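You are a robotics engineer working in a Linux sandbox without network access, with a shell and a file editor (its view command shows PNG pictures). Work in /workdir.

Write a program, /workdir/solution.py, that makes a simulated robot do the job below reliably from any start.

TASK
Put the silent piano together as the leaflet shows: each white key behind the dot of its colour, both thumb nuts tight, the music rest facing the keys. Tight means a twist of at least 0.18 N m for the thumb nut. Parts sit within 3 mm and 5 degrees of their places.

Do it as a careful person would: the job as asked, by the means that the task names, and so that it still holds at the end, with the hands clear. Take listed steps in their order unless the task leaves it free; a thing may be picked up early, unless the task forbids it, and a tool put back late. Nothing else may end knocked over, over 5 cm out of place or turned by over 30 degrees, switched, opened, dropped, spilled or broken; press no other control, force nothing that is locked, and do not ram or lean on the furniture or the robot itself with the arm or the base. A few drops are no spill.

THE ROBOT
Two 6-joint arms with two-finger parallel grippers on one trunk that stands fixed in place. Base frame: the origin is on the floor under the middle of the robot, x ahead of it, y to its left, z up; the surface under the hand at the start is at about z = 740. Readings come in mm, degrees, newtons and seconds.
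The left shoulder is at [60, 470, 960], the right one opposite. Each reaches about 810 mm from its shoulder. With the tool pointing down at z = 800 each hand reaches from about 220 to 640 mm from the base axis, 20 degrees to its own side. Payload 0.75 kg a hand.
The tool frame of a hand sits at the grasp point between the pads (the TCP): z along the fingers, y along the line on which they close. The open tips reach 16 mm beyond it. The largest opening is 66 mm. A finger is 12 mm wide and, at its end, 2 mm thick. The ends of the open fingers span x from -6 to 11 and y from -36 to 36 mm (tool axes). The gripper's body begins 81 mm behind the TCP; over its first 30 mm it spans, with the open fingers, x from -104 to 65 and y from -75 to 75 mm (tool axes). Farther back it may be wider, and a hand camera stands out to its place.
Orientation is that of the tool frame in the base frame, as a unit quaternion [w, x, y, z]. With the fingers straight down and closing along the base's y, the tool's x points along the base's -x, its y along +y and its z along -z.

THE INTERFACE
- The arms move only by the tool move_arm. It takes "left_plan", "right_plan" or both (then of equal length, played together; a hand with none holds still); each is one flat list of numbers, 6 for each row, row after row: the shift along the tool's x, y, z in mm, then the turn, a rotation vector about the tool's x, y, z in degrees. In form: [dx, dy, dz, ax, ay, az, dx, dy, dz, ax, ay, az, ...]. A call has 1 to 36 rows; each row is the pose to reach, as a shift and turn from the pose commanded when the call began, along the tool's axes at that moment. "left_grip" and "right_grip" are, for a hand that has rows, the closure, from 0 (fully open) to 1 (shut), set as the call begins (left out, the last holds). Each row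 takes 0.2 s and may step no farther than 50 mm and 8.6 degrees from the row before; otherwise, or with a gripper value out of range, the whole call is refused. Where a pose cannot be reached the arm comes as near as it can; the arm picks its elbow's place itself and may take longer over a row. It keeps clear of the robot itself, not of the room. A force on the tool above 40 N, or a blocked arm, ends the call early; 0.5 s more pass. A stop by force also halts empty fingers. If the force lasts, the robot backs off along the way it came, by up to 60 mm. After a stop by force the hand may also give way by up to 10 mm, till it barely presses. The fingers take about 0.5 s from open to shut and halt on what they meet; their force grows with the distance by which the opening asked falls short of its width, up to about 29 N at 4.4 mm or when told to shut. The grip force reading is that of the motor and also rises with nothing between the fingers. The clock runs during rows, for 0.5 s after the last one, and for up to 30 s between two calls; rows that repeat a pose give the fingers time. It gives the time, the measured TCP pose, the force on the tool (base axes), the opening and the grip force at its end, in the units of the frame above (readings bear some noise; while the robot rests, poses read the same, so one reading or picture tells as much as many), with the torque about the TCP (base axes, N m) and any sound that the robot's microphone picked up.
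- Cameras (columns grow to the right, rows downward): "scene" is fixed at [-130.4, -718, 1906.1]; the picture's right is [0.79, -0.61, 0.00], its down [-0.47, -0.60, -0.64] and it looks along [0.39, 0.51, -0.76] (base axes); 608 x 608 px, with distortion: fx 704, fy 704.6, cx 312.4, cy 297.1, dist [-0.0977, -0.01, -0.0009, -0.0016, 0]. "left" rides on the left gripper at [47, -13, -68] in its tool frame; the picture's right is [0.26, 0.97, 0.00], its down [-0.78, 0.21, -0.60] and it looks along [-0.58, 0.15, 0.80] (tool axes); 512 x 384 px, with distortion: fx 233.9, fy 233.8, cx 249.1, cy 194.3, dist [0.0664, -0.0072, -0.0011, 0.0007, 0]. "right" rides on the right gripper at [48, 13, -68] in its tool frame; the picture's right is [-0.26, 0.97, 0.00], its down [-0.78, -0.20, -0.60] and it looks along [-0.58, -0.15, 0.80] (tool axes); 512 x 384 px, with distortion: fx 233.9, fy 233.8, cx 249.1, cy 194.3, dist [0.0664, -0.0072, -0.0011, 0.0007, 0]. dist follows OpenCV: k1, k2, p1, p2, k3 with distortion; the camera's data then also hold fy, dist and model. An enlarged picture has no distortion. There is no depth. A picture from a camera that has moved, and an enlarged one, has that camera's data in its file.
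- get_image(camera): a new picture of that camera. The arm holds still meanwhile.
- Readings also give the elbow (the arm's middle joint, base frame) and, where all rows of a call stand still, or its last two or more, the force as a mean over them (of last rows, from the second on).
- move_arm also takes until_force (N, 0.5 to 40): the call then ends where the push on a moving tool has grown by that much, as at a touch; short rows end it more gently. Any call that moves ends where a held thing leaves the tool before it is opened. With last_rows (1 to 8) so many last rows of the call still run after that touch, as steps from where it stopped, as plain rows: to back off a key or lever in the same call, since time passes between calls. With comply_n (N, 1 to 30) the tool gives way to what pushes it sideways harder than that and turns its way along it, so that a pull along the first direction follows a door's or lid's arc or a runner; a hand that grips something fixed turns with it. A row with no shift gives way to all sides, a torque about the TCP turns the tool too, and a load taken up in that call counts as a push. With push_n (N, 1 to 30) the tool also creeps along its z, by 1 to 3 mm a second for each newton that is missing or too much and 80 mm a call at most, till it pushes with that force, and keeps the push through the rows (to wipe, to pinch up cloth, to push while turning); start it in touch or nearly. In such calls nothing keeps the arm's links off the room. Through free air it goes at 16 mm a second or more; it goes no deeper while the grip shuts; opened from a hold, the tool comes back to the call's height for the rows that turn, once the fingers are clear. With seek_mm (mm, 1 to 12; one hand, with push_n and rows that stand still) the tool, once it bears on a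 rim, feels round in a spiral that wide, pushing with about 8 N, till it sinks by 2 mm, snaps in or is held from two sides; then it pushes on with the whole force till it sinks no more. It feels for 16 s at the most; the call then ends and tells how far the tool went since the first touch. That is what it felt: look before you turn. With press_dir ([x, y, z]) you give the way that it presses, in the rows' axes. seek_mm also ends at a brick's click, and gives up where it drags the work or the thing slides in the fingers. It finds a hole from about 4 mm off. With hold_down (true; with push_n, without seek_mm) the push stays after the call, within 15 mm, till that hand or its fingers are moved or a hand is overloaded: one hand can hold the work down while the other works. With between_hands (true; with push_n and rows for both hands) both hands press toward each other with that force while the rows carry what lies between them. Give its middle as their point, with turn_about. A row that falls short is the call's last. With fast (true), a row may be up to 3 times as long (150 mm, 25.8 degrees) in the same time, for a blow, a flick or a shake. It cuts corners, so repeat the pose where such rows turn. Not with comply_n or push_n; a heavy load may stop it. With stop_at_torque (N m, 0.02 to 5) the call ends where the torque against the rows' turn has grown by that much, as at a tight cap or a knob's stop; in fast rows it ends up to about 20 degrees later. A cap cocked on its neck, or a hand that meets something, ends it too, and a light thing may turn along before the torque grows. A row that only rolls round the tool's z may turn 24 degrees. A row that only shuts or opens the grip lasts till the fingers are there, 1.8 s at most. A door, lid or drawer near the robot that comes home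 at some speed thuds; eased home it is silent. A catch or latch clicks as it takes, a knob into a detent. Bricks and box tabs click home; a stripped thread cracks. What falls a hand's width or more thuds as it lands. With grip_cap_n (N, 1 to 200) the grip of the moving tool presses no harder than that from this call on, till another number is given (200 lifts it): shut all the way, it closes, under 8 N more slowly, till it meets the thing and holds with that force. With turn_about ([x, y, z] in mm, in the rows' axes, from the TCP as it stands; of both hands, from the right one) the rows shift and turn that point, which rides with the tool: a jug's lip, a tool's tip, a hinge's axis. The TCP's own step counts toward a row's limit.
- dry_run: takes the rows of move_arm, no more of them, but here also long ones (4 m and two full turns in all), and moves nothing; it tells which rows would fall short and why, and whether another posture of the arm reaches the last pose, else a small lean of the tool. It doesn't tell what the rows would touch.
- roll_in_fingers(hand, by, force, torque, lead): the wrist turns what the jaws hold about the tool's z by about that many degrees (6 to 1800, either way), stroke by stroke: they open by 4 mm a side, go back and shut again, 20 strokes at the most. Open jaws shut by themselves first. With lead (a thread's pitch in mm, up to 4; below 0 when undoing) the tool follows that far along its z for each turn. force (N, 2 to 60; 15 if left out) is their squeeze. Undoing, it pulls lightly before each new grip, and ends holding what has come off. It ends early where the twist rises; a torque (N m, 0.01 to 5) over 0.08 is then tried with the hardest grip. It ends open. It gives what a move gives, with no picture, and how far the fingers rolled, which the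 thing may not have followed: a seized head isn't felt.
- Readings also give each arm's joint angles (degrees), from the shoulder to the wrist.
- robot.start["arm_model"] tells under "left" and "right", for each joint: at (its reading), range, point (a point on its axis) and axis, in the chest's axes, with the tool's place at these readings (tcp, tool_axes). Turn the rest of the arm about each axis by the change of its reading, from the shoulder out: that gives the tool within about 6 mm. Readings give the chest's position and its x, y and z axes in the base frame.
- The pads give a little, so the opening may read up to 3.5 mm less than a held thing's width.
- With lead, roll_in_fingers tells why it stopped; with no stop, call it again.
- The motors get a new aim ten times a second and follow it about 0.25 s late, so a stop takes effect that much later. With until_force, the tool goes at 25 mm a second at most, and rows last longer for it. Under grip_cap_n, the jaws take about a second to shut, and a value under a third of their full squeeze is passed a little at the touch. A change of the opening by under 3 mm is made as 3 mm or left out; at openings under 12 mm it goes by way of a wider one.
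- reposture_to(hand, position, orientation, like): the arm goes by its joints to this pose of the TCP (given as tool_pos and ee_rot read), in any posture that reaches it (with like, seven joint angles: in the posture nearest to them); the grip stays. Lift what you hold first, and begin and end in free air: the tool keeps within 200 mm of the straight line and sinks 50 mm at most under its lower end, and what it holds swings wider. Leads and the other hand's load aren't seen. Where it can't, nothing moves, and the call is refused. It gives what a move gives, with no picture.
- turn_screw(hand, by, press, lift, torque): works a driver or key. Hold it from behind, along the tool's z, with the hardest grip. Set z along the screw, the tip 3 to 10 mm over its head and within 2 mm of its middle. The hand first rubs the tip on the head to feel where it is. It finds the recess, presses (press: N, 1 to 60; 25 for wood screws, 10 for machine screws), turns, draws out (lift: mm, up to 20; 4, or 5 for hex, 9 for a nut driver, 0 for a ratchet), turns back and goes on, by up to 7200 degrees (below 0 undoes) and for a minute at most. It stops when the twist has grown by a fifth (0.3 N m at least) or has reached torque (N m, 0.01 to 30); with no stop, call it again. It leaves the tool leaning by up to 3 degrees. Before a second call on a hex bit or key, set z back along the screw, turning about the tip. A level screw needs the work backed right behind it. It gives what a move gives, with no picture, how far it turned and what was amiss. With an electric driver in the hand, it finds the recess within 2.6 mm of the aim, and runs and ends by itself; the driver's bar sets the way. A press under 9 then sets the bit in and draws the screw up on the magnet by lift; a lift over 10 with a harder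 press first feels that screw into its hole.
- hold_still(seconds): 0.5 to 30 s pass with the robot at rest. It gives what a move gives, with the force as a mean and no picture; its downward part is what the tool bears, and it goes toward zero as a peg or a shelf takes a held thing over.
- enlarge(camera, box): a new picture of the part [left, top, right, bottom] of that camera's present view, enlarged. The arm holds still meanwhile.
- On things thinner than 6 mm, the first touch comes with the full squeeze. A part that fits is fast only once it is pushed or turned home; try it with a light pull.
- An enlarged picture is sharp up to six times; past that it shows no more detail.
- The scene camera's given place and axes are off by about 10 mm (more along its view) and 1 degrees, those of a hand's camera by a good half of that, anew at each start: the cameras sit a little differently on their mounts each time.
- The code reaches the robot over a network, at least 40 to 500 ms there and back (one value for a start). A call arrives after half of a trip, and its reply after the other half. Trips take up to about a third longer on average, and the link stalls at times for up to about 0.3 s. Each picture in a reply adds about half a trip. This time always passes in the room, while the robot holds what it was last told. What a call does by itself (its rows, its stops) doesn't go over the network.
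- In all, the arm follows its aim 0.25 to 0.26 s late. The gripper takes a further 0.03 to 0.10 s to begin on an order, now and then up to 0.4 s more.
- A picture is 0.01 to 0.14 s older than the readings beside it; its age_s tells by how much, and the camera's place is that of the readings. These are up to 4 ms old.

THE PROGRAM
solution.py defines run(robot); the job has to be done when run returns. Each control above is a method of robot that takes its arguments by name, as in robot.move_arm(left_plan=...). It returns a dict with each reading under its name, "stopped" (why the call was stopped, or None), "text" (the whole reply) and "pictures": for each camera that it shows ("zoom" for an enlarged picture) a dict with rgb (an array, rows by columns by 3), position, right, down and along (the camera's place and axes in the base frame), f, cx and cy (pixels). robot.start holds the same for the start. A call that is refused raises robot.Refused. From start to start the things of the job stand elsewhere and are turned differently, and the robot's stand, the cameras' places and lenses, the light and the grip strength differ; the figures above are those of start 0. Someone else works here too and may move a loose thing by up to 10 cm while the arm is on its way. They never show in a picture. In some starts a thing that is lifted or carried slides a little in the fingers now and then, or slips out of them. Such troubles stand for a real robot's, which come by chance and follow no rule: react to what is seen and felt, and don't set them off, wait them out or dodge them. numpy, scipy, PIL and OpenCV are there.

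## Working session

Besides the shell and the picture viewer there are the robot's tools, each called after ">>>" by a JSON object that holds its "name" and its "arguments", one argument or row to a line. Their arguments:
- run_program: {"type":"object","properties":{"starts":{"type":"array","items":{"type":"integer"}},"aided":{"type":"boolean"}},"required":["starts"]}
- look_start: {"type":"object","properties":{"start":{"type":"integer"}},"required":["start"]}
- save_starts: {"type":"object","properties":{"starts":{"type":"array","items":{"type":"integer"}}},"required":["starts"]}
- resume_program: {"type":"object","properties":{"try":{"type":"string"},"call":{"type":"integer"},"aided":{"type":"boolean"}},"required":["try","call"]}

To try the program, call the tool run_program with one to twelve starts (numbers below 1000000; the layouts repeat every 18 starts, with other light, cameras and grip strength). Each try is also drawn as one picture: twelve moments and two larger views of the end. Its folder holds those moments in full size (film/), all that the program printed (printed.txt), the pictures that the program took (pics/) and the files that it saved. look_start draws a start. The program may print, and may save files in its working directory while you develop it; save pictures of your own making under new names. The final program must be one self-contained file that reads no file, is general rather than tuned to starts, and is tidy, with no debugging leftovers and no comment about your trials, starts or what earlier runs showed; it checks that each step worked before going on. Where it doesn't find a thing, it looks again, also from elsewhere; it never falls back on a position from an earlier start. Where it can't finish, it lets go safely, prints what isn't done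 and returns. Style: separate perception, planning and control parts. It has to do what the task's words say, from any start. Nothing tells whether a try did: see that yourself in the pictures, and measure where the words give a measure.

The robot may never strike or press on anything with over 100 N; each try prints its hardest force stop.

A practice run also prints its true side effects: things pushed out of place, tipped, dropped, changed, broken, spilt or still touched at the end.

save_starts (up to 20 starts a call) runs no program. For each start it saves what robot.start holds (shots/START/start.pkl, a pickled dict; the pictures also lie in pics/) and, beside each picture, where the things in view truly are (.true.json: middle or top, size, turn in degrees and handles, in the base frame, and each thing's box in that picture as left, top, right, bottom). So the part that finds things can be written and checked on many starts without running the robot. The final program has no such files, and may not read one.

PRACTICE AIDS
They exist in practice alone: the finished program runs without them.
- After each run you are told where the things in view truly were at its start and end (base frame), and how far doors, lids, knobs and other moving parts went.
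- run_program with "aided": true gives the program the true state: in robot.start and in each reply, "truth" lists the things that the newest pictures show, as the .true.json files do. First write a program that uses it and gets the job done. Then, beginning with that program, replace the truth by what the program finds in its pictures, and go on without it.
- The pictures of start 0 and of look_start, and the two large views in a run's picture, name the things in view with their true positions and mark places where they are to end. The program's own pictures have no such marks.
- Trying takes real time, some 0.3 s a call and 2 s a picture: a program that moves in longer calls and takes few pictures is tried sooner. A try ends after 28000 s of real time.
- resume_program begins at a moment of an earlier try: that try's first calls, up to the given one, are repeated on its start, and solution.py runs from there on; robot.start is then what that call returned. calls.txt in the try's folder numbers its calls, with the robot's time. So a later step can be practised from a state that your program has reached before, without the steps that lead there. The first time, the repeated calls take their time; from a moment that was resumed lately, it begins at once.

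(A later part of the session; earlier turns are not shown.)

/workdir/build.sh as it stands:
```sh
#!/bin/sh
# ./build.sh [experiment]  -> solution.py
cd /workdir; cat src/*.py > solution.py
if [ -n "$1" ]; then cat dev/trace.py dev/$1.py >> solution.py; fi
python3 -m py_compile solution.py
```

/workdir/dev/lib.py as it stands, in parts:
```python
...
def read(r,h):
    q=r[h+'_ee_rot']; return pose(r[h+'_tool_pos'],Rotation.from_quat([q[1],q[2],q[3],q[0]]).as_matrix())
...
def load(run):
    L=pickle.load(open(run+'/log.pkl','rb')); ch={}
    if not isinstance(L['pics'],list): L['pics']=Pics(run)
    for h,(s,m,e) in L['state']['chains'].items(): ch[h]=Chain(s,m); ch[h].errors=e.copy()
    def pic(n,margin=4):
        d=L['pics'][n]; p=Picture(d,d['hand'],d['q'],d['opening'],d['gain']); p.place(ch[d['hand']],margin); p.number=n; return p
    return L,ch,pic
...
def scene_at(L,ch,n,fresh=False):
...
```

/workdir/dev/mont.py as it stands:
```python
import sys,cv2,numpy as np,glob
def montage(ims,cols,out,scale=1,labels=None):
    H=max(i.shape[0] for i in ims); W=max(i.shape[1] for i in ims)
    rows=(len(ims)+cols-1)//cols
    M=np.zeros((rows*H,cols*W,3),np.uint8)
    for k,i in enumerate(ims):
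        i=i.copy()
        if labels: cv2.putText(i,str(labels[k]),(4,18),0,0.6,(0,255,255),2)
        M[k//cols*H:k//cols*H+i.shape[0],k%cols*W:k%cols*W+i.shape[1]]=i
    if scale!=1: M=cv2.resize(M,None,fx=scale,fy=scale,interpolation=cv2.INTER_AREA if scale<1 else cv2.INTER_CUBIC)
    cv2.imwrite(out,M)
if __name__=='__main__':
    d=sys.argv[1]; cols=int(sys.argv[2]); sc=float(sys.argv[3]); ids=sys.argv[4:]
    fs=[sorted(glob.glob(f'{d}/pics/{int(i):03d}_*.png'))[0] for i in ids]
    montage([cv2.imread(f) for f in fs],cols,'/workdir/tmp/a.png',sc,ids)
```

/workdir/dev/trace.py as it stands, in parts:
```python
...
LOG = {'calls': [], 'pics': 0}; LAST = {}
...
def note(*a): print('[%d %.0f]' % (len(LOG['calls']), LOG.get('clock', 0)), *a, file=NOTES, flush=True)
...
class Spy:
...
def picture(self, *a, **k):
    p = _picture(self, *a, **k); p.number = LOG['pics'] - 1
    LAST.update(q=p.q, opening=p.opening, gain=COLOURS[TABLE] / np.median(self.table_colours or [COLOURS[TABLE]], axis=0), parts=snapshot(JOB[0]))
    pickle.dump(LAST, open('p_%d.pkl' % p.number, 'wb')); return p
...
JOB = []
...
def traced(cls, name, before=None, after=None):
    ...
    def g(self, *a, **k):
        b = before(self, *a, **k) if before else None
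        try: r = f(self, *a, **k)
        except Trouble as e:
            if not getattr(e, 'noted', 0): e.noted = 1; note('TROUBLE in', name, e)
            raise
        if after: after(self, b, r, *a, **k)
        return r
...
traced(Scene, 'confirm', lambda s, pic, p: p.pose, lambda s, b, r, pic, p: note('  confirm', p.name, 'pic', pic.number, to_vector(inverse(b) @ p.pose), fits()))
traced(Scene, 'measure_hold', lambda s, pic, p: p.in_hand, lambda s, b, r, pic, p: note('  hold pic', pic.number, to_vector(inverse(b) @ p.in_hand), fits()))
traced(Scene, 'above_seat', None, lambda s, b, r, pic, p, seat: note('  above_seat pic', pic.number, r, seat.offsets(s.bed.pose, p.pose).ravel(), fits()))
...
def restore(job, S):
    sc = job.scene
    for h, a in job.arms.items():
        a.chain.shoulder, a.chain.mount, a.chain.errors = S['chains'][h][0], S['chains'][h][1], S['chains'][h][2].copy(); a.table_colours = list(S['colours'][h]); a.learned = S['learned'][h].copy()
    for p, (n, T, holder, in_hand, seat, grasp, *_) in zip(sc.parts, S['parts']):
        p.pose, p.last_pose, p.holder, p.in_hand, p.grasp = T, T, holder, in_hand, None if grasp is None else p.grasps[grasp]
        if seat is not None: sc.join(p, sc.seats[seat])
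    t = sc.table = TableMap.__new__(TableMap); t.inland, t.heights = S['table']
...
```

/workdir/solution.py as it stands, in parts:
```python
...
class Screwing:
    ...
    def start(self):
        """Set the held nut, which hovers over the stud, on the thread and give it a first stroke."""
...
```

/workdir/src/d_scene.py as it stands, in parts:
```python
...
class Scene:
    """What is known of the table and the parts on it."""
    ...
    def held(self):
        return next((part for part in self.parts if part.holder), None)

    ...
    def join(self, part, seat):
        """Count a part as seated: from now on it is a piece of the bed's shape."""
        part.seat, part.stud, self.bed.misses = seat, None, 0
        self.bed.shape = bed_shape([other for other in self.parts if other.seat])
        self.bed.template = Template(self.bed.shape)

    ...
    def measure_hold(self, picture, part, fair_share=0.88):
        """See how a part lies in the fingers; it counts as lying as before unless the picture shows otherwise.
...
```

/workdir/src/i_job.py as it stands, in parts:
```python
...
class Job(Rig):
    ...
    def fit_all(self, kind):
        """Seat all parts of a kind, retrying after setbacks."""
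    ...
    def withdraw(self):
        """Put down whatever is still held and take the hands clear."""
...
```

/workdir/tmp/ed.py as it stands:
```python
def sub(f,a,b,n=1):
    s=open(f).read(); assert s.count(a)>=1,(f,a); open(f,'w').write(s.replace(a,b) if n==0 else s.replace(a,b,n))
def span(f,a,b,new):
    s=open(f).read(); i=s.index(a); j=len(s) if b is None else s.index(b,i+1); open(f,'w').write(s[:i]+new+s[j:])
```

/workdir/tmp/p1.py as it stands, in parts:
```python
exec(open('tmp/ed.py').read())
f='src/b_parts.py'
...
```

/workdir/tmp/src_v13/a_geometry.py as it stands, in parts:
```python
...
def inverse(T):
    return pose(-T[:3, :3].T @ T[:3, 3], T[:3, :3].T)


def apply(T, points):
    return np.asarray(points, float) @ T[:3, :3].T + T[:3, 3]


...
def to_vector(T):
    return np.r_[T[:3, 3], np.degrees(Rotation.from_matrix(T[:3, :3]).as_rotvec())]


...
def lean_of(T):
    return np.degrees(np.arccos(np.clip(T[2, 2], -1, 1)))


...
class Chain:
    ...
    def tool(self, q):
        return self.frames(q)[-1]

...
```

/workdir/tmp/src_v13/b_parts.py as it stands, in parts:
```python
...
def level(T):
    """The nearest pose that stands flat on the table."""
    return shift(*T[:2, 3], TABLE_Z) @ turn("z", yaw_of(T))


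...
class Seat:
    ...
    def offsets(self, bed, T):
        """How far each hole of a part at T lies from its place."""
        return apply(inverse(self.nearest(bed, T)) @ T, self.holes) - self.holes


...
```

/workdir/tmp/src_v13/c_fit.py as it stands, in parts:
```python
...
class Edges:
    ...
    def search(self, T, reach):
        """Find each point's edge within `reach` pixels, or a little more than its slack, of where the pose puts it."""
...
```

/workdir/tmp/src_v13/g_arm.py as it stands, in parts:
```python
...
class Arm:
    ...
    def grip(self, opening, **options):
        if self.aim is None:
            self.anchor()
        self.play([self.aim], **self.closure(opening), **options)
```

```bash
cd /workdir && cat > tmp/m5.py <<'EOF'
exec(open('/workdir/dev/lib.py').read())
import re
FITS=[]; cf=Scene.close_fit
def close_fit(s,*a):
    r=cf(s,*a); FITS.append('%d/%.2f'%(r.count,r.share)); return r
Scene.close_fit=close_fit
for run in sorted(glob.glob('/workdir/runs/021_*'))[int(sys.argv[1])::2]:
    L,ch,pic=load(run); carry=None
    for line in open(run+'/notes.txt'):
        if 'FETCH' in line: first=True; g=line.split('FETCH')[-1][:36]; carry=None
        m=re.search(r'hold pic (\d+) \[([^\]]*)\](.*)',line)
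        if not m or not ('black' in g and '/38' in g): continue
        n=int(m[1]); f=first; first=False
        sc=scene_at(L,ch,n); h=sc.held(); d=L['pics'][n]
        if h is None: continue
        if carry is not None: h.in_hand=carry
        b=h.in_hand; FITS.clear(); sc.measure_hold(pic(n),h,*([0.6] if f else [])); w=to_vector(inverse(b)@h.in_hand); carry=h.in_hand
        c=apply(h.pose,h.shape.middle); t=min([t for t in d['truth'] if t['name']=='black key'],key=lambda t:np.linalg.norm(np.array(t['centre'])-c))
        print(run[-2:],n,'F' if f else ' ',g.strip()[10:],w.round(1),'err',np.r_[c-t['centre'],lean_of(h.pose)-t['tilt']].round(1),' '.join(FITS)[:64],flush=True)
EOF
(python3 tmp/m5.py 0 > tmp/m4a.txt 2>&1 &  python3 tmp/m5.py 1 > tmp/m4b.txt 2>&1; wait); cat tmp/m4a.txt tmp/m4b.txt | grep -E '^(79|97|61)' | cut -c1-200
```

```text
79 101 F right 0,-36,12/38 yaw90 c [-0.1  0.4  0.3  0.5  0.1  0.3] err [ 6.1  1.9 -0.3 -0.1] 67/0.87
79 102   right 0,-36,12/38 yaw90 c [ 0.1 -0.2  0.1 -0.3  0.   0.1] err [ 4.9  1.8  0.  -0.5] 51/0.94
79 103   right 0,-36,12/38 yaw90 c [-0.   0.  -0.1 -0.2 -0.   0.1] err [ 4.4  1.9 -0.8 -0.7] 43/0.84 47/0.92 47/0.92 47/0.92 47/0.92 34/0.43 47/0.92 47/0.92 
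79 104   right 0,-36,12/38 yaw90 c [-0.  -0.  -0.1 -0.1 -0.   0. ] err [ 4.9  2.4 -0.2 -0.5] 45/0.82 49/0.86 49/0.86 48/0.86 49/0.86 31/0.43 49/0.86 49/0.86 
79 110 F right 0,-52,12/38 yaw90 c [ 0.  -0.1 -0.2  0.   0.1  0.1] err [6.9 1.4 0.3 0.6] 45/0.71
79 111   right 0,-52,12/38 yaw90 c [ 0.4 -1.5 -5.8 -3.6  0.  -0.4] err [ 5.2  1.1  2.3 -3.1] 13/0.28 32/0.53 37/0.86 37/0.86 0/0.00 37/0.86 31/0.57 13/0.30 3
79 112   right 0,-52,12/38 yaw90 c [-0.2  0.4  2.6  1.2  0.1  0.5] err [ 4.3  1.8 -0.2 -0.1] 36/0.53 39/0.85 38/0.86 38/0.86 39/0.84 38/0.88 38/0.86 38/0.78 
79 113   right 0,-52,12/38 yaw90 c [-0.   0.   0.1  0.   0.   0. ] err [ 4.4  1.2 -0.4  0. ] 34/0.77 33/0.82 33/0.82 34/0.77 34/0.77 33/0.80 33/0.80 34/0.77 
79 114   right 0,-52,12/38 yaw90 c [-0.1  0.3  1.   0.6  0.   0.1] err [ 4.7  1.8 -1.3  1. ] 41/0.87 42/0.84 41/0.84 42/0.84 41/0.84 42/0.84 42/0.84 43/0.86 
79 137 F right 0,-52,12/38 yaw90 c [ 0.  -0.   0.   0.3  0.1  0.1] err [ 7.1  2.5 -0.4 -0.1] 48/0.82
79 140 F right 0,-52,12/38 yaw90 c [ 0.3  0.  -0.5  0.1  0.1 -0. ] err [7.6 0.5 1.4 0.7] 48/0.82
79 141   right 0,-52,12/38 yaw90 c [-0.4  1.1 -1.9 -0.4  0.   0.3] err [ 4.8  2.2 -0.8 -0.4] 40/0.87 45/0.98
79 142   right 0,-52,12/38 yaw90 c [-0.  -0.  -0.1 -0.   0.   0. ] err [ 4.8  2.  -0.1  0.6] 47/0.92
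79 143   right 0,-52,12/38 yaw90 c [ 0.  -0.   0.1  0.1  0.   0. ] err [ 4.1  1.7 -0.3 -0.8] 41/0.80 45/0.88 45/0.88 44/0.88 45/0.88 45/0.88 45/0.88 44/0.88 
61 76 F right 0,-36,12/38 yaw90 c [0.3 1.1 0.9 1.5 0.  0.1] err [ 5.9  2.  -0.1  1.1] 87/0.69
61 77   right 0,-36,12/38 yaw90 c [ 0.1  0.2 -0.2 -0.   0.  -0. ] err [4.  2.1 1.  0.1] 39/0.60 42/0.66 42/0.66 42/0.66 29/0.23 43/0.66 43/0.66 18/0.27 
61 78   right 0,-36,12/38 yaw90 c [ 0.   0.1 -0.2 -0.3  0.  -0. ] err [4.2 2.  0.5 1.1] 41/0.60 44/0.65 43/0.62 44/0.65 40/0.58 43/0.63 44/0.64 45/0.65 
61 79   right 0,-36,12/38 yaw90 c [-0.1  0.  -0.1 -0.1  0.   0. ] err [4.5 2.5 1.4 1.2] 38/0.83 39/0.68 40/0.70 41/0.69 41/0.71 40/0.69 40/0.69 42/0.71 
61 80   right 0,-36,12/38 yaw90 c [-0.   0.1 -0.2 -0.2  0.   0. ] err [ 4.3  1.4 -0.7  1.2] 38/0.66 41/0.66 39/0.66 41/0.67 39/0.66 38/0.66 39/0.66 39/0.66 
61 81   right 0,-36,12/38 yaw90 c [-0.   0.1 -0.1 -0.2  0.   0. ] err [ 5.1  1.4 -0.3  0.7] 43/0.93
61 118 F right 0,-52,12/38 yaw90 c [ 0.2  0.4 -0.3  0.1  0.1  0.1] err [ 7.5  0.9 -0.8  0.5] 64/0.67
61 119   right 0,-52,12/38 yaw90 c [ 0.  0.  0.  0.  0. -0.] err [4.5 1.5 0.3 0.4] 11/0.24 10/0.21 15/0.26 11/0.23 12/0.26 15/0.26 11/0.24 12/0.24 
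61 120   right 0,-52,12/38 yaw90 c [ 0. -0. -0. -0. -0.  0.] err [ 3.9  2.  -0.2  0.1] 38/0.49 57/0.57 55/0.61 59/0.69 47/0.15 55/0.61 57/0.69 50/0.15 
61 121   right 0,-52,12/38 yaw90 c [ 0.1 -0.  -0.7 -0.3  0.  -0. ] err [ 3.7  1.2 -0.4 -0.4] 45/0.56 43/0.56 44/0.56 43/0.56 43/0.56 44/0.56 43/0.56 43/0.56 
61 122   right 0,-52,12/38 yaw90 c [-0. -0.  0. -0.  0. -0.] err [ 5.   2.1 -9.4 -3.7] 15/0.20 24/0.22 41/0.51 24/0.22 24/0.22 25/0.22 42/0.52 42/0.52 
61 123   right 0,-52,12/38 yaw90 c [ 0.  0.  0.  0.  0. -0.] err [ 4.4  1.8 -9.5 -3.8] 13/0.17 40/0.52 40/0.52 40/0.51 41/0.53 40/0.52 35/0.45 40/0.51 
61 124   right 0,-52,12/38 yaw90 c [-0.6  1.8  5.8  5.8 -0.1  0.6] err [ 5.3  2.1 -2.2 -0.8] 18/0.40 43/0.80 46/0.87 45/0.85 43/0.80 34/0.15 45/0.82 45/0.87 
61 125   right 0,-52,12/38 yaw90 c [ 0.2 -0.6 -1.2 -1.   0.  -0.1] err [ 4.3  1.8 -1.7 -0.3] 48/0.94
97 83 F right 0,-36,12/38 yaw90 c [-0.   0.3  0.3  0.8  0.1  0.3] err [6.3 1.9 0.1 0.5] 76/0.80
97 84   right 0,-36,12/38 yaw90 c [-0.1 -0.2 -7.5 -5.8 -0.  -0.3] err [ 6.8  2.2 -3.2 -1.7] 12/0.24 48/0.92
97 85   right 0,-36,12/38 yaw90 c [-0.2 -0.3 -2.5 -2.7 -0.   0.1] err [ 7.2  2.  -3.8  0.3] 39/0.73 45/0.94
97 86   right 0,-36,12/38 yaw90 c [ 0.5 -3.   2.8 -1.3  0.3  0. ] err [ 4.8  1.6  0.1 -0. ] 40/0.82 40/0.82 40/0.82 45/0.98
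97 87   right 0,-36,12/38 yaw90 c [-0.  -0.7 -2.  -2.4  0.1 -0. ] err [ 5.1  1.8 -0.4  0. ] 38/0.78 43/0.96
97 88   right 0,-36,12/38 yaw90 c [ 0.  -0.2  1.8  1.1  0.2 -0. ] err [ 4.2  1.1 -0.3 -0.1] 33/0.72 37/0.79 32/0.78 37/0.79 38/0.81 35/0.76 32/0.78 32/0.78 
97 115 F right 0,-52,12/38 yaw90 c [ 0.1  0.2 -0.1 -0.   0.1  0.1] err [ 6.2  1.7 -0.4  0.2] 46/0.68
97 116   right 0,-52,12/38 yaw90 c [-0.1 -0.4  0.5  0.1  0.   0.1] err [ 4.7  2.   0.1 -0.3] 26/1.00
97 117   right 0,-52,12/38 yaw90 c [ 0.2 -0.   0.  -0.   0.1 -0. ] err [ 4.9  2.  -0.9 -0.4] 51/0.98
97 118   right 0,-52,12/38 yaw90 c [ 0.  -0.   0.2  0.   0.   0.1] err [ 5.2  1.8 -0.7 -0.1] 50/0.96
97 144 F right 0,-52,12/38 yaw90 c [ 0.   0.2 -0.   0.1  0.1  0.1] err [7.1 2.4 1.3 0.1] 58/0.78
97 145   right 0,-52,12/38 yaw90 c [ 0.2 -1.3 -4.4 -3.7  0.2 -0.1] err [ 4.6  1.9  0.2 -0.1] 35/0.52 47/0.96
97 146   right 0,-52,12/38 yaw90 c [-0.1 -0.6 -2.  -2.1  0.   0.1] err [ 4.8  2.  -0.5  0.1] 41/0.76 43/0.93
97 147   right 0,-52,12/38 yaw90 c [-0.   0.1  0.2  0.1  0.   0. ] err [ 4.5  1.5 -0.2  0.1] 35/1.00
```

```bash
cd /workdir && grep -h "real" runs/021_*/printed.txt | cut -c1-250; cat tmp/h4.py
```

```text
nut 1709; rest 1771; real 8025 cpu 199 pics 197 mem 255
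nut 1586; rest 1690; real 8144 cpu 142 pics 182 mem 224
rest 1709; real 8738 cpu 178 pics 215 mem 253
nut 1486; rest 1545; real 8286 cpu 169 pics 203 mem 236
real 6969 cpu 769 pics 219 mem 241
nut 1375; rest 1448; real 7026 cpu 146 pics 184 mem 230
rest 1458; real 7054 cpu 167 pics 185 mem 241
nut 1526; rest 1590; real 8022 cpu 148 pics 201 mem 229
nut 1478; rest 1570; real 7263 cpu 191 pics 207 mem 252
rest FAILED (1 left) no hand can get at the music rest 1252; real 6526 cpu 152 pics 180 mem 249
nut 1295; rest 1375; real 6910 cpu 149 pics 188 mem 231
nut 1530; rest 1623; real 7659 cpu 201 pics 209 mem 247
RUN='019_start62'; exec(open('/workdir/dev/off.py').read())
arm=job.arms['right']; pic(485,11.0,'right')
log=[]
def play(self,aims,**o): self.q=self.wanted; self.aim=aims[-1]; log.append(len(aims))
def anchor(self): self.aim=self.nominal.tool(self.q); self.wanted=self.since=self.q
Arm.play,Arm.anchor=play,anchor; Arm.picture=lambda s:None
key=next(p for p in sc.parts if p.kind=='black'); g=key.grasps[59+0]; g=next(g for g in key.grasps if g.exact and g.tilt==12 and abs(apply(g.hold@PAD,(0,0,0))[1]-38)<1 and g.hold[1,0]>0)
key.last_pose=key.pose; key.holder,key.grasp,key.in_hand='right',g,inverse(g.hold); key.pose=arm.tool()@key.in_hand
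block=[3]
def sight(self,arm,part):
    part.pose=arm.tool()@part.in_hand
    if block[0] and seat.offsets(sc.bed.pose,part.pose)[:,2].max()<15: block[0]-=1; part.pose=shift(1,1,0)@raised(part.pose,15-seat.offsets(sc.bed.pose,part.pose)[:,2].max())
    print('  sight',seat.offsets(sc.bed.pose,part.pose).ravel())
Job.sight_on_bed=sight; Job.settle=lambda *a:None; Scene.confirm=lambda *a:None
d=Planner(sc).delivery(key,True); seat=d.seat; lg=Job.let_go
def let_go(self,arm,part): print('let go at',seat.offsets(sc.bed.pose,arm.tool()@part.in_hand).ravel(),(arm.tool()@part.in_hand)[:3,3]); lg(self,arm,part)
Job.let_go=let_go
job.deliver(key,True); print(log, d.lift)
key.holder='right'; key.misses=3; job.deliver(key,True); print(sorted(sc.misfits.values())[::30], sc.bad_spots)
key.holder='right'; arm.opening=11; route=lambda *a:None; job.withdraw(); print(sc.held())
```

```bash
cd /workdir && cat dev/off.py; ls dev; grep -n "music rest" runs/021_start80/notes.txt | head; grep -n "INSERT music" -A40 runs/021_start80/notes.txt | cut -c1-170 | head -60
```

```text
"""exec this with RUN set: rebuilds the survey of an untraced run from its pictures."""
import sys, os, glob, json, pickle
exec(''.join(open(f).read() for f in sorted(glob.glob('/workdir/src/*.py'))))
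np.set_printoptions(precision=2, suppress=True, linewidth=200)
run_dir = '/workdir/runs/' + RUN
FILES = dict(sorted((int(os.path.basename(f).split('_')[0]), f) for f in glob.glob(run_dir + '/pics/*_zoom.png')))
class Fake:
    class Refused(Exception): pass
    start = pickle.load(open('/workdir/shots/%s/start.pkl' % RUN.split('start')[1], 'rb'))
job = Job(Fake); sc = job.scene
def load(n):
    d = json.load(open(FILES[n][:-4] + '.json')); d['rgb'] = cv2.imread(FILES[n])[..., ::-1].copy(); return d
def which(d, opening):
    def dark(h):
        a = job.arms[h]; p = Picture(d, h, a.q, opening, 1.0); p.place(a.chain, 0); g = np.log(p.rgb.mean(2) + 10); return g[p.blind].mean() - g[~p.blind].mean()
    return min(HANDS, key=dark)
def pic(n, opening=66.0, hand=None):
    d = load(n); arm = job.arms[hand or which(d, opening)]
    C = pose(d['position'], orthonormal(np.array([d['right'], d['down'], d['along']]).T))
    arm.q = arm.nominal.joints(C @ inverse(arm.chain.mount)); arm.opening = opening
    colour = table_colour(d["rgb"])
    if colour is not None and len(arm.table_colours) < 8: arm.table_colours.append(colour)
    p = Picture(d, arm.hand, arm.q, opening, COLOURS[TABLE] / np.median(arm.table_colours or [COLOURS[TABLE]], axis=0)); p.place(arm.chain, 4); return p
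key = '/workdir/tmp/rp/%s.pkl' % RUN
if os.path.exists(key):
    S = pickle.load(open(key, 'rb'))
else:
    pics = []
    for k, n in enumerate(FILES):
        d = load(n)
        if d['position'][2] < 915: break
        p = pic(n)
        if k < 2: continue
        if job.arms[p.hand].tool()[2, 3] < 860: break
        sc.study(p); pics.append(p.table_only())
    t = TableMap(pics, sc)
    S = dict(errors={h: a.chain.errors for h, a in job.arms.items()}, colours={h: a.table_colours for h, a in job.arms.items()}, poses=[p.pose for p in sc.parts], table=(t.inland, t.heights), first=n, doubt=[sc.calibration.doubt(h) for h in HANDS])
    pickle.dump(S, open(key, 'wb'))
for h, a in job.arms.items(): a.chain.errors = S['errors'][h]; a.table_colours = S['colours'][h]
for p, T in zip(sc.parts, S['poses']): p.pose = T
sc.table = TableMap.__new__(TableMap); sc.table.inland, sc.table.heights = S['table']
def draw(p, items, scale=2):
    im = cv2.resize(np.clip(p.rgb * 1.3, 0, 255).astype(np.uint8)[..., ::-1], None, fx=scale, fy=scale, interpolation=cv2.INTER_CUBIC)
    for shape, T, colour, others in items:
        e = Edges(p, shape, T, others)
        for u, v in p.pixels_of(apply(T, e.points)): cv2.circle(im, (int((u + .5) * scale), int((v + .5) * scale)), 1, colour, -1)
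    return im
def sheet(ims, c=3):
    while len(ims) % c: ims.append(ims[0] * 0)
    cv2.imwrite('/workdir/tmp/v.png', np.vstack([np.hstack(ims[i:i + c]) for i in range(0, len(ims), c)]))
def guess_state(n):
    """hand and opening by the dark fingers"""
    d = load(n); g = np.log(d['rgb'].mean(2) + 10.); best = None
    for h in HANDS:
        for o in (11, 18, 25, 36, 66):
            if (h, o) not in MASKS:
                p = Picture(d, h, job.arms[h].q, o, 1.0); p.place(job.arms[h].chain, 0); m = p.blind.astype(np.uint8)
                MASKS[h, o] = (m > 0, (cv2.dilate(m, np.ones((13, 13), np.uint8)) > m))
            m, ring = MASKS[h, o]; s = np.percentile(g[m], 95) - g[ring].mean()
            if best is None or s < best[0]: best = (s, h, o)
    return best[1:]
MASKS = {}
base.py
base2.py
c_fit0.py
coarse0.py
dims.py
e1.py
e10.py
e11.py
e2.py
e3.py
e4.py
e5.py
e6.py
e7.py
e8.py
e9.py
geo.py
kin0.py
lib.py
mkcache.py
model0.py
mont.py
off.py
plot.py
replay.py
show.py
trace.py
vis0.py
632:[670 1193] FETCH music rest right 0,13,67/15 yaw180 cost 0.0 at [ 302.95 -512.7 ] 
633:[672 1198]   confirm music rest pic 167 [ 0.45  0.31  0.18  0.03 -0.01  0.31] 106/0.97
637:[676 1204] INSERT music rest [ 0. 43. 57.] lift 0.0 q [ 37.  42.  63.   9.  66. 123.]
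669:[699 1241] TROUBLE in insert the music rest isn't on its pins
671:[699 1241] FETCH music rest right 0,13,67/15 yaw180 cost 0.5 at [ 487.07 -102.89] 
672:[701 1244] TROUBLE in confirm the music rest isn't where it was
674:[704 1252]   find_again music rest pic 179 (array([564., -77., 756.]), array([-0., -1.,  0.])) 12/0.11 7/0.09 26/0.30 2/0.03 9/0.23 2/0.04 2/0.05 0/0.00 0/0.00 4/0.09 31/0.30 58/1.00 30/0.15 57/1.00 39/0.20 46/0.48 0/0.00 37/0.37 7/0.13 29/0.15 29/0.15 59/1.00 58/1.00 36/0.15 40/0.31 3/0.06 3/0.04 1/0.02
676:[704 1252] DRAG music rest [563.54 -76.5  756.19] [-0. -1.  0.]
677:[704 1252] TROUBLE in drag no hand can get at the music rest
679:[704 1252] DRAG music rest [563.54 -76.5  756.19] [-0. -1.  0.]
637:[676 1204] INSERT music rest [ 0. 43. 57.] lift 0.0 q [ 37.  42.  63.   9.  66. 123.]
638-[678 1210]   hold pic 169 [ 0.  0. -0.  0. -0.  0.] 0/0.00 0/0.00 0/0.00 0/0.00 0/0.00 0/0.00 0/0.00 0/0.00 0/0.00
639-[678 1210]   bed pic 169 [ 0.13  0.09  0.4  -0.07  0.   -0.01] 775/0.95
640-[678 1210]   offsets [ 2.16 -1.17 23.34  2.16 -1.41 24.33]
641-[679 1213]   ease [ 0.64 -0.01 -1.88 -0.08 -0.03 -0.05] dq [-0.01  0.23 -0.07 -0.08 -0.15  0.03] [-1  1  1  1 -1 -1]
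642-[680 1213]   hold pic 170 [-0.  0.  0.  0. -0. -0.] 11/0.92 9/0.82 11/1.00 0/0.00 10/1.00 11/1.00 0/0.00 0/0.00 0/0.00
643-[680 1213]   bed pic 170 [-0.32  0.22  0.21  0.05 -0.   -0.03] 744/0.89
644-[680 1213]   offsets [ 0.4   0.55 11.37  0.4   0.51 11.52]
645-[680 1213]   LOWER
646-[682 1215]   hold pic 171 [ 0.  0.  0. -0. -0. -0.] 0/0.00 3/0.09 0/0.00 0/0.00 3/0.09 4/0.12 3/0.09 0/0.00 0/0.00
647-[682 1215]   bed pic 171 [ 0.22 -0.22 -0.4  -0.05 -0.    0.02] 732/0.88
648-[682 1215]   offsets [0.16 4.43 8.12 0.15 3.37 6.81]
649-[683 1217]   RUB
650-[685 1220]   hold pic 172 [ 0.  0.  0.  0. -0. -0.] 0/0.00 0/0.00 0/0.00 0/0.00 0/0.00 0/0.00 0/0.00 0/0.00 0/0.00
651-[685 1220]   bed pic 172 [-0.09 -0.02 -0.07  0.02  0.    0.02] 724/0.89
652-[685 1220]   offsets [1.64 3.52 6.09 1.62 2.03 4.67]
653-[686 1222]   RUB
654-[688 1225]   hold pic 173 [ 0.  0.  0.  0. -0. -0.] 0/0.00 0/0.00 0/0.00 0/0.00 0/0.00 0/0.00 0/0.00 0/0.00 1/0.03
655-[688 1225]   bed pic 173 [ 0.07  0.13 -0.02  0.04 -0.01  0.04] 717/0.88
656-[688 1225]   offsets [2.37 3.82 5.37 2.35 2.23 4.31]
657-[689 1227]   RUB
658-[691 1230]   hold pic 174 [ 0.  0.  0. -0.  0. -0.] 0/0.00 0/0.00 0/0.00 0/0.00 0/0.00 0/0.00 0/0.00 0/0.00 0/0.00
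659-[691 1230]   bed pic 174 [-0.14  0.12  0.17 -0.01  0.   -0.02] 708/0.87
660-[691 1230]   offsets [3.38 4.41 4.3  3.37 2.64 3.95]
661-[692 1232]   lowered [3.54 3.77 4.44 3.53 2.59 4.08]
662-[693 1232]   grip 16.0 -> 16.3
663-[695 1234]   bed pic 175 [ 0.33 -0.69 -0.35 -0.08 -0.07  0.2 ] 717/0.76
664-[695 1234]   above_seat pic 175 None [3.45 4.56 4.92 3.44 3.   4.42] 12/0.24 11/0.15 2/0.04
665-[697 1238]   bed pic 176 [-0.56  0.11  0.14 -0.11 -0.09 -0.14] 815/0.91
666-[697 1238]   above_seat pic 176 None [3.99 4.21 4.95 3.98 2.93 4.27] 2/0.04 4/0.07 4/0.06
667-[699 1241]   bed pic 177 [0.02 0.36 0.03 0.08 0.09 0.09] 793/0.85
668-[699 1241]   above_seat pic 177 None [3.94 4.01 4.77 3.93 2.55 4.27] 2/0.04 10/0.15 10/0.15
669-[699 1241] TROUBLE in insert the music rest isn't on its pins
670-[699 1241] RECOVER
671-[699 1241] FETCH music rest right 0,13,67/15 yaw180 cost 0.5 at [ 487.07 -102.89] 
672-[701 1244] TROUBLE in confirm the music rest isn't where it was
673-[701 1244] RECOVER
674-[704 1252]   find_again music rest pic 179 (array([564., -77., 756.]), array([-0., -1.,  0.])) 12/0.11 7/0.09 26/0.30 2/0.03 9/0.23 2/0.04 2/0.05 0/0.00 0/0.00 4/0.09
675-[704 1252] look right pic 179 doubt 0.40 missing []
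676-[704 1252] DRAG music rest [563.54 -76.5  756.19] [-0. -1.  0.]
677-[704 1252] TROUBLE in drag no hand can get at the music rest
```

```bash
cd /workdir && cat dev/e10.py dev/e11.py | head -50; sed -n '668,673p' runs/021_start80/calls.txt | cut -c1-160; head -3 runs/021_start80/calls.txt | cut -c1-160; sed -n '620,633p' runs/021_start80/notes.txt | cut -c1-150
```

```text
def drop(job, part, mode, rng):
    sc = job.scene; planner = Planner(sc)
    giver = min((g for g in planner.givers(part) if g.grasp.exact), key=lambda g: g.cost)
    job.fetch(Pick(part, giver.hand, giver.grasp, 0, None)); arm = job.arms[part.holder]; relief = Relief(sc); axes = part.lies[0].pose
    for _ in range(600):
        if mode == 'bed': T = shift(*(sc.bed.pose[:2, 3] + rng.uniform(-150, 150, 2)), TABLE_Z) @ turn('z', rng.uniform(0, 360)) @ axes
        else: T = shift(*rng.uniform(-25, 25, 2)) @ part.last_pose @ inverse(axes) @ turn('z', rng.uniform(-10, 10)) @ turn('x', mode * (1 if part.kind == 'rest' else rng.choice([-1, 1]))) @ axes
        pts = np.concatenate([apply(inverse(part.in_hand), np.concatenate(hand_points(40))), underside(part.shape)])
        T = raised(T, 20 - relief.room(T, pts)); tool = T @ inverse(part.in_hand)
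        if np.isfinite(strain(arm.chain, tool)) and sc.table.from_edge(apply(T, part.shape.middle)) > 70 and T[2, 3] < TABLE_Z + 100: break
    else: raise Trouble('no drop pose')
    job.travel(arm, arm.chain.joints(tool)); note('DROP', part.name, mode, T[:3, 3])
    part.pose = arm.tool() @ part.in_hand; part.lose(); arm.grip(50.0); arm.rise(25.0)
def put_right(job, part):
    sc = job.scene; seen = []
    for k in range(7):
        try:
            if part.pose is None: job.search(most=5)
            if part.pose is None: return 'not found %s' % seen
            if sc.held() is None:
                seen.append((round(part.pose[2, 3] - TABLE_Z), round(lean_of(part.pose))))
                if all(p.flat() for p in sc.parts if p.loose()): return 'ok %s' % seen
                job.take_up([])
            while sc.held(): job.deliver(sc.held(), False)
        except Trouble as e:
            note('TROUBLE', e); seen.append(str(e)[-28:])
            with suppress(Trouble): job.recover()
    return 'FAILED %s' % seen
def main(job):
    surveyed(job); sc = job.scene; rng = np.random.default_rng(int(abs(job.robot.start['pictures']['scene']['position'][0]) * 10))
    pick = lambda kind: (lambda ps: ps[rng.integers(len(ps))])([p for p in sc.parts if p.kind == kind and p.pose is not None])
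    trials = [('black', 50), [('white', 'bed'), ('black', 'bed'), ('rail', 'bed')][rng.integers(3)], [('white', 62), ('rest', -30), ('rail', 65), ('nut', 'bed')][rng.integers(4)]]
    for kind, mode in trials:
        if LOG.get('clock', 0) > 420 or sc.held(): break
        part = pick(kind)
        try: drop(job, part, mode, rng)
        except Trouble as e:
            print(kind, mode, 'no drop', e)
            with suppress(Trouble): job.recover()
        t = LOG['clock']; r = put_right(job, part); print(part.name, mode, r, '%.0f s' % (LOG['clock'] - t)); note('RESULT', r)
    job.withdraw()
def full(job):
    job.survey(); LOG['surveyed'] = state(job); note('SURVEYED', [(p.name[:3], None if p.pose is None else p.pose[:2, 3].round().tolist()) for p in job.scene.parts]); print('survey %.0f' % LOG['clock'], end='; ')
    for kind in STEPS:
        try: job.fit_all(kind); print('%s %.0f' % (kind, LOG['clock']), end='; ')
        except (Trouble, job.robot.Refused) as e:
            out = '%s FAILED (%d left) %s %.0f' % (kind, len(job.unseated(kind)), e, LOG['clock']); note(out); print(out, end='; ')
            if kind in ('rail',) or job.scene.held(): break
    job.withdraw()
def drop(job, part, mode, rng):
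668 1191.3 s move_arm
669 1192.9 s move_arm
670 1193.0 s enlarge
671 1198.5 s move_arm
672 1198.6 s enlarge
673 1201.4 s move_arm
1 2.7 s reposture_to
2 3.4 s move_arm
3 3.5 s enlarge
[659 1178]   bed pic 165 [-0.12  0.58  0.56  0.05 -0.07  0.03] 890/0.80
[660 1181]   ease [ 0.62 -0.59  0.08  0.02 -0.13  0.01] dq [-0.08 -0.05  0.07 -0.05 -0.13 -0.09] [-1  1  1  1 -1 -1]
[661 1182]   grip 0.0 -> 27.1
[662 1183]   haul [ 6.1  10.33  1.  ] went [ 0.67  0.66 -0.59] give [ 0.57  0.66 -1.49 -0.09 -0.84  0.  ] open 27.3 force [-22. -20.  14.]
[663 1184]   haul [4.61 9.45 1.59] went [ 5.49  8.53 -1.93] give [ 0.74  0.   -0.99 -0.1  -1.21  0.  ] open 27.1 force [-19. -19.   9.]
[664 1186]   haul [12.96 23.28  3.51] went [14.4  20.48 -0.2 ] give [ 0.91 -0.34 -1.08  0.43 -0.96  0.  ] open 27.1 force [-18. -18.   2.]
[665 1188]   haul [27.24 53.06  3.71] went [30.19 48.19 -0.01] give [ 1.44 -0.47 -1.56  0.48 -0.49  0.  ] open 27.1 force [-20. -22.  -1.]
[666 1190]   haul [ 1.1  11.59  3.72] went [2.64 8.43 0.17] give [ 1.79 -0.76 -1.68  0.41 -0.41  0.  ] open 27.1 force [-19. -23.  -5.]
[666 1190]   tow True
[668 1191]   grip 41.0 -> 41.1
[670 1193]   bed pic 166 [ 2.63 -0.09  0.21  0.1  -0.03 -1.11] 931/0.82
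[670 1193]   slid [440.82 -97.63] -92.3
[670 1193] FETCH music rest right 0,13,67/15 yaw180 cost 0.0 at [ 302.95 -512.7 ] 
[672 1198]   confirm music rest pic 167 [ 0.45  0.31  0.18  0.03 -0.01  0.31] 106/0.97
```

```bash
cd /workdir && cat >> dev/trace.py <<'EOF'
traced(Job, 'peck', lambda s, *a: note('  PECK'), lambda s, b, r, arm, p, seat: note('  pecked', seat.offsets(s.scene.bed.pose, arm.tool() @ p.in_hand).ravel()))
traced(Arm, 'slide', None, lambda s, b, r, T, *a, **k: note('  slid to', (s.tool() - T)[:3, 3], 'z %.1f' % s.tool()[2, 3], np.round(LOG['calls'][-1][2].get(s.hand + '_contact_force', 0))) if JOB[0].scene.held() and JOB[0].scene.held().kind == 'rest' else None)
EOF
python3 - <<'EOF'
exec(open('/workdir/dev/lib.py').read())
L,ch,pic=load('/workdir/runs/021_start80'); S=dict(L['state']); S['parts']=L['pics'][167]['parts']
pickle.dump(S,open('/workdir/tmp/s80.pkl','wb'))
EOF
cat > dev/e12.py <<'EOF'
def main(job):
    restore(job, pickle.load(open('/workdir/tmp/s80.pkl', 'rb'))); job.home = level(job.scene.bed.pose); job.bed_moves['rest'] = 9
    for a in job.arms.values(): a.grip(a.opening); job.lenses[a.hand] = a.picture()
    job.fit_all('rest'); job.withdraw()
EOF
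grep -n "robot.start\|start\[" src/*.py | head; ./build.sh e12
```

```text
src/e_plan.py:81:    by_joints = goal[0] - start[0] - goal[5] + start[5]
src/f_moves.py:303:        best, costs = None, costs + np.linalg.norm(goals[:, :3, 3] - self.start[:3, 3], axis=1) / 120
src/g_arm.py:17:        start = robot.start
src/g_arm.py:18:        shoulder = np.array(start["chest position"]) + start["arm_model"][hand]["point"][1]
src/g_arm.py:23:        lens = start["pictures"][hand]
```

>>> {"name": "resume_program", "arguments": {
  "try": "021_start80",
  "call": 669,
  "aided": true
}}

```text
start 80: the program crashed; ended at 1193 s after 0 calls; force stops 0; side effects: none; picture: runs/022_start80/film.png
truly, at the start (base frame, mm): key bed middle [462.0, -92.0, 772.0], turned -91.0 degrees; red dot key middle [547.0, 294.0, 747.0], turned -86.0 degrees; black key middle [495.0, -373.0, 753.0], turned -96.0 degrees; orange dot key middle [484.0, 66.0, 747.0], turned -87.0 degrees; black key middle [503.0, -417.0, 753.0], turned -92.0 degrees; yellow dot key middle [460.0, 184.0, 747.0], turned -91.0 degrees; green dot key middle [492.0, -324.0, 747.0], turned -92.0 degrees; black key middle [507.0, -452.0, 753.0], turned -92.0 degrees; teal dot key middle [453.0, 436.0, 747.0], turned 47.0 degrees; black key middle [522.0, -489.0, 753.0], turned -88.0 degrees; blue dot key middle [475.0, -253.0, 747.0], turned -85.0 degrees; black key middle [564.0, -575.0, 753.0], turned -97.0 degrees; purple dot key middle [504.0, 237.0, 747.0], turned -89.0 degrees; pink dot key middle [469.0, 125.0, 747.0], turned -86.0 degrees; key rail middle [264.0, 235.0, 752.0], turned -90.0 degrees; music rest middle [305.0, -514.0, 782.0], turned -108.0 degrees
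truly, at the end (base frame, mm): key bed middle [441.0, -98.0, 772.0], turned -92.0 degrees; red dot key middle [452.0, -16.0, 771.0], turned -92.0 degrees; black key middle [474.0, -96.0, 777.0], turned -92.0 degrees; orange dot key middle [451.0, -40.0, 771.0], turned -92.0 degrees; black key middle [473.0, -123.0, 777.0], turned -92.0 degrees; yellow dot key middle [451.0, -63.0, 771.0], turned -92.0 degrees; green dot key middle [450.0, -87.0, 771.0], turned -92.0 degrees; black key middle [472.0, -150.0, 777.0], turned -92.0 degrees; teal dot key middle [449.0, -110.0, 771.0], turned -92.0 degrees; black key middle [475.0, -54.0, 777.0], turned -92.0 degrees; blue dot key middle [448.0, -134.0, 771.0], turned -92.0 degrees; black key middle [476.0, -27.0, 777.0], turned -92.0 degrees; purple dot key middle [447.0, -157.0, 771.0], turned -92.0 degrees; pink dot key middle [446.0, -180.0, 771.0], turned -92.0 degrees; key rail middle [483.0, -99.0, 796.0], turned 88.0 degrees; music rest middle [305.0, -514.0, 782.0], turned -108.0 degrees
Traceback (most recent call last):
  File "solution.py", line 2964, in run
    t0, c0 = time.time(), time.process_time(); spy = Spy(robot); job = Job(spy); job.robot = spy; JOB.append(job)
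                                                                       ~~~^^^^^
  File "solution.py", line 2494, in __init__
    super().__init__(robot)
    ~~~~~~~~~~~~~~~~^^^^^^^
  File "solution.py", line 2184, in __init__
    self.arms = {hand: Arm(robot, hand) for hand in HANDS}
                       ~~~^^^^^^^^^^^^^
  File "solution.py", line 2005, in __init__
    lens = start["pictures"][hand]
           ~~~~~~~~~~~~~~~~~^^^^^^
KeyError: 'left'
```

```bash
cd /workdir && python3 - <<'EOF'
import pickle
L=pickle.load(open('/workdir/runs/021_start80/log.pkl','rb')); S=pickle.load(open('/workdir/tmp/s80.pkl','rb'))
S['start']={k:L['start'][k] for k in ('pictures','arm_model')}
pickle.dump(S,open('/workdir/tmp/s80.pkl','wb'))
EOF
cat > dev/e12.py <<'EOF'
S0 = pickle.load(open('/workdir/tmp/s80.pkl', 'rb')); _run = run
def run(robot):
    robot.start.update(S0['start']); _run(robot)
def main(job):
    restore(job, S0); job.home = level(job.scene.bed.pose); job.bed_moves['rest'] = 9
    for a in job.arms.values(): a.grip(a.opening); job.lenses[a.hand] = a.picture()
    job.fit_all('rest'); job.withdraw()
EOF
./build.sh e12; grep -c "fair_share" solution.py
```

```text
4
```

>>> {"name": "resume_program", "arguments": {
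  "try": "021_start80",
  "call": 669,
  "aided": true
}}

```text
start 80: the program ran to its end; ended at 1209 s after 12 calls; force stops 0; side effects: kb desk is still touched; picture: runs/023_start80/film.png
truly, at the start (base frame, mm): key bed middle [462.0, -92.0, 772.0], turned -91.0 degrees; red dot key middle [547.0, 294.0, 747.0], turned -86.0 degrees; black key middle [495.0, -373.0, 753.0], turned -96.0 degrees; orange dot key middle [484.0, 66.0, 747.0], turned -87.0 degrees; black key middle [503.0, -417.0, 753.0], turned -92.0 degrees; yellow dot key middle [460.0, 184.0, 747.0], turned -91.0 degrees; green dot key middle [492.0, -324.0, 747.0], turned -92.0 degrees; black key middle [507.0, -452.0, 753.0], turned -92.0 degrees; teal dot key middle [453.0, 436.0, 747.0], turned 47.0 degrees; black key middle [522.0, -489.0, 753.0], turned -88.0 degrees; blue dot key middle [475.0, -253.0, 747.0], turned -85.0 degrees; black key middle [564.0, -575.0, 753.0], turned -97.0 degrees; purple dot key middle [504.0, 237.0, 747.0], turned -89.0 degrees; pink dot key middle [469.0, 125.0, 747.0], turned -86.0 degrees; key rail middle [264.0, 235.0, 752.0], turned -90.0 degrees; music rest middle [305.0, -514.0, 782.0], turned -108.0 degrees
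truly, at the end (base frame, mm): key bed middle [441.0, -98.0, 772.0], turned -92.0 degrees; red dot key middle [452.0, -16.0, 771.0], turned -92.0 degrees; black key middle [474.0, -96.0, 777.0], turned -92.0 degrees; orange dot key middle [451.0, -40.0, 771.0], turned -92.0 degrees; black key middle [473.0, -123.0, 777.0], turned -92.0 degrees; yellow dot key middle [451.0, -63.0, 771.0], turned -92.0 degrees; green dot key middle [450.0, -87.0, 771.0], turned -92.0 degrees; black key middle [472.0, -150.0, 777.0], turned -92.0 degrees; teal dot key middle [449.0, -110.0, 771.0], turned -92.0 degrees; black key middle [475.0, -54.0, 777.0], turned -92.0 degrees; blue dot key middle [448.0, -134.0, 771.0], turned -92.0 degrees; black key middle [476.0, -27.0, 777.0], turned -92.0 degrees; purple dot key middle [447.0, -157.0, 771.0], turned -92.0 degrees; pink dot key middle [446.0, -180.0, 771.0], turned -92.0 degrees; key rail middle [483.0, -99.0, 796.0], turned 88.0 degrees; music rest middle [303.0, -514.0, 798.0], turned -109.0 degrees
 line 2937, in g
    try: r = f(self, *a, **k)
             ~^^^^^^^^^^^^^^^
  File "solution.py", line 2823, in step
    self.take_up(parts)
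    ~~~~~~~~~~~~^^^^^^^
  File "solution.py", line 2799, in take_up
    self.fetch(plan)
    ~~~~~~~~~~^^^^^^
  File "solution.py", line 2937, in g
    try: r = f(self, *a, **k)
             ~^^^^^^^^^^^^^^^
  File "solution.py", line 2538, in fetch
    scene.measure_hold(arm.picture(), part, fair_share=0.6)
    ~~~~~~~~~~~~~~~~~~^^^^^^^^^^^^^^^^^^^^^^^^^^^^^^^^^^^^^
  File "solution.py", line 2936, in g
    b = before(self, *a, **k) if before else None
        ~~~~~~^^^^^^^^^^^^^^^
TypeError: <lambda>() got an unexpected keyword argument 'fair_share'

real 43 cpu 3 pics 4 mem 165
```

```bash
cd /workdir && python3 - <<'EOF'
exec(open('tmp/ed.py').read())
sub('dev/trace.py',"traced(Scene, 'measure_hold', lambda s, pic, p: p.in_hand, lambda s, b, r, pic, p: note(","traced(Scene, 'measure_hold', lambda s, pic, p, **k: p.in_hand, lambda s, b, r, pic, p, **k: note(")
EOF
./build.sh e12
```

```text
(no output)
```

>>> {"name": "resume_program", "arguments": {
  "try": "021_start80",
  "call": 669,
  "aided": true
}}

```text
start 80: the program ran to its end; ended at 1233 s after 24 calls; force stops 0; side effects: none; picture: runs/024_start80/film.png
truly, at the start (base frame, mm): key bed middle [462.0, -92.0, 772.0], turned -91.0 degrees; red dot key middle [547.0, 294.0, 747.0], turned -86.0 degrees; black key middle [495.0, -373.0, 753.0], turned -96.0 degrees; orange dot key middle [484.0, 66.0, 747.0], turned -87.0 degrees; black key middle [503.0, -417.0, 753.0], turned -92.0 degrees; yellow dot key middle [460.0, 184.0, 747.0], turned -91.0 degrees; green dot key middle [492.0, -324.0, 747.0], turned -92.0 degrees; black key middle [507.0, -452.0, 753.0], turned -92.0 degrees; teal dot key middle [453.0, 436.0, 747.0], turned 47.0 degrees; black key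 middle [522.0, -489.0, 753.0], turned -88.0 degrees; blue dot key middle [475.0, -253.0, 747.0], turned -85.0 degrees; black key middle [564.0, -575.0, 753.0], turned -97.0 degrees; purple dot key middle [504.0, 237.0, 747.0], turned -89.0 degrees; pink dot key middle [469.0, 125.0, 747.0], turned -86.0 degrees; key rail middle [264.0, 235.0, 752.0], turned -90.0 degrees; music rest middle [305.0, -514.0, 782.0], turned -108.0 degrees
truly, at the end (base frame, mm): key bed middle [441.0, -98.0, 772.0], turned -92.0 degrees; red dot key middle [452.0, -16.0, 771.0], turned -92.0 degrees; black key middle [474.0, -96.0, 777.0], turned -92.0 degrees; orange dot key middle [451.0, -40.0, 771.0], turned -92.0 degrees; black key middle [473.0, -123.0, 777.0], turned -92.0 degrees; yellow dot key middle [451.0, -63.0, 771.0], turned -92.0 degrees; green dot key middle [450.0, -87.0, 771.0], turned -92.0 degrees; black key middle [472.0, -150.0, 777.0], turned -92.0 degrees; teal dot key middle [449.0, -110.0, 771.0], turned -92.0 degrees; black key middle [475.0, -54.0, 777.0], turned -92.0 degrees; blue dot key middle [448.0, -134.0, 771.0], turned -92.0 degrees; black key middle [476.0, -27.0, 777.0], turned -92.0 degrees; purple dot key middle [447.0, -157.0, 771.0], turned -92.0 degrees; pink dot key middle [446.0, -180.0, 771.0], turned -92.0 degrees; key rail middle [483.0, -99.0, 796.0], turned 88.0 degrees; music rest middle [485.0, -99.0, 840.0], turned -92.0 degrees
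real 164 cpu 6 pics 7 mem 165
```

```bash
cd /workdir && cut -c1-170 runs/024_start80/notes.txt | head -80
```

```text
[0 0] SEATED red key
[0 0] SEATED orange key
[0 0] SEATED yellow key
[0 0] SEATED green key
[0 0] SEATED teal key
[0 0] SEATED blue key
[0 0] SEATED purple key
[0 0] SEATED pink key
[0 0] SEATED black key
[0 0] SEATED black key
[0 0] SEATED black key
[0 0] SEATED black key
[0 0] SEATED black key
[0 0] SEATED key rail
[0 0] SEATED thumb nut
[0 0] SEATED thumb nut
[2 1198]   grip 35.2 -> 35.2
[5 1199]   grip 41.1 -> 41.1
[6 1199] FETCH music rest right 0,13,68/30 yaw180 cost 0.1 at [ 302.95 -512.7 ] 
[8 1204]   confirm music rest pic 2 [ 0.7   0.51  0.2   0.03 -0.    0.28] 115/0.97
[9 1207]   ease [ 0.13  0.55  1.32  0.38 -0.22 -0.15] dq [-0.19 -0.16  0.06  0.4   0.35 -0.29] [-1  1  1  1 -1 -1]
[10 1208]   grip 0.0 -> 5.3
[11 1209]   slid to [-1.1   0.83 -0.67] z 835.5 [ 0.  1. -7.]
[12 1209]   hold pic 3 [ 0.17  0.21 -0.04  0.03 -0.24 -0.18] 41/1.00
[12 1209] INSERT music rest [ 0. 43. 57.] lift 0.0 q [ 32.  37.  76.  28.  53. 106.]
[14 1216]   hold pic 4 [-0. -0.  0.  0. -0. -0.] 11/0.52 13/0.65 13/0.65 12/0.60 13/0.65 13/0.65 13/0.62 9/0.45 6/0.23
[14 1216]   bed pic 4 [ 0.06 -0.18  0.17 -0.11 -0.02  0.06] 737/0.97
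[14 1216]   offsets [ 1.8  -0.74 24.51  1.8  -1.54 24.74]
[14 1216]   PECK
[15 1218]   ease [ 0.42  1.2  -0.29 -0.01 -0.16  0.25] dq [ 0.09  0.21 -0.31 -0.06  0.03 -0.14] [-1  1  1  1 -1 -1]
[16 1220]   ease [ 0.53  1.39  0.07  0.25 -0.03 -0.01] dq [ 0.04  0.16 -0.22  0.25 -0.07 -0.08] [-1  1  1  1 -1 -1]
[17 1222]   ease [ 0.19  0.32 -0.32 -0.06  0.07 -0.11] dq [ 0.04  0.1  -0.14 -0.08  0.04  0.22] [-1  1  1  1 -1 -1]
[18 1222]   hold pic 5 [-0.  0.  0. -0. -0. -0.] 11/0.55 11/0.58 11/0.58 11/0.58 11/0.58 11/0.58 11/0.58 0/0.00 11/0.61
[18 1222]   bed pic 5 [ 0.07  0.3   0.09  0.02 -0.    0.01] 728/0.97
[18 1222]   offsets [ 0.26 -0.75 19.17  0.26 -0.99 19.27]
[19 1225]   slid to [0.99 1.09 2.23] z 881.9 [2. 2. 5.]
[19 1225]   pecked [-1.07  0.4   4.46 -1.08  0.08  3.86]
[20 1225]   grip 16.0 -> 16.3
[22 1227]   bed pic 6 [-0.19 -0.15 -0.09  0.03 -0.01  0.06] 809/0.92
[22 1227]   above_seat pic 6 0.4031929088052752 [-0.19 -0.16  0.4  -0.19 -0.25  0.39] 56/0.86 56/0.86 56/0.86
[22 1227] SEATED music rest
[22 1227] RECOVER
```

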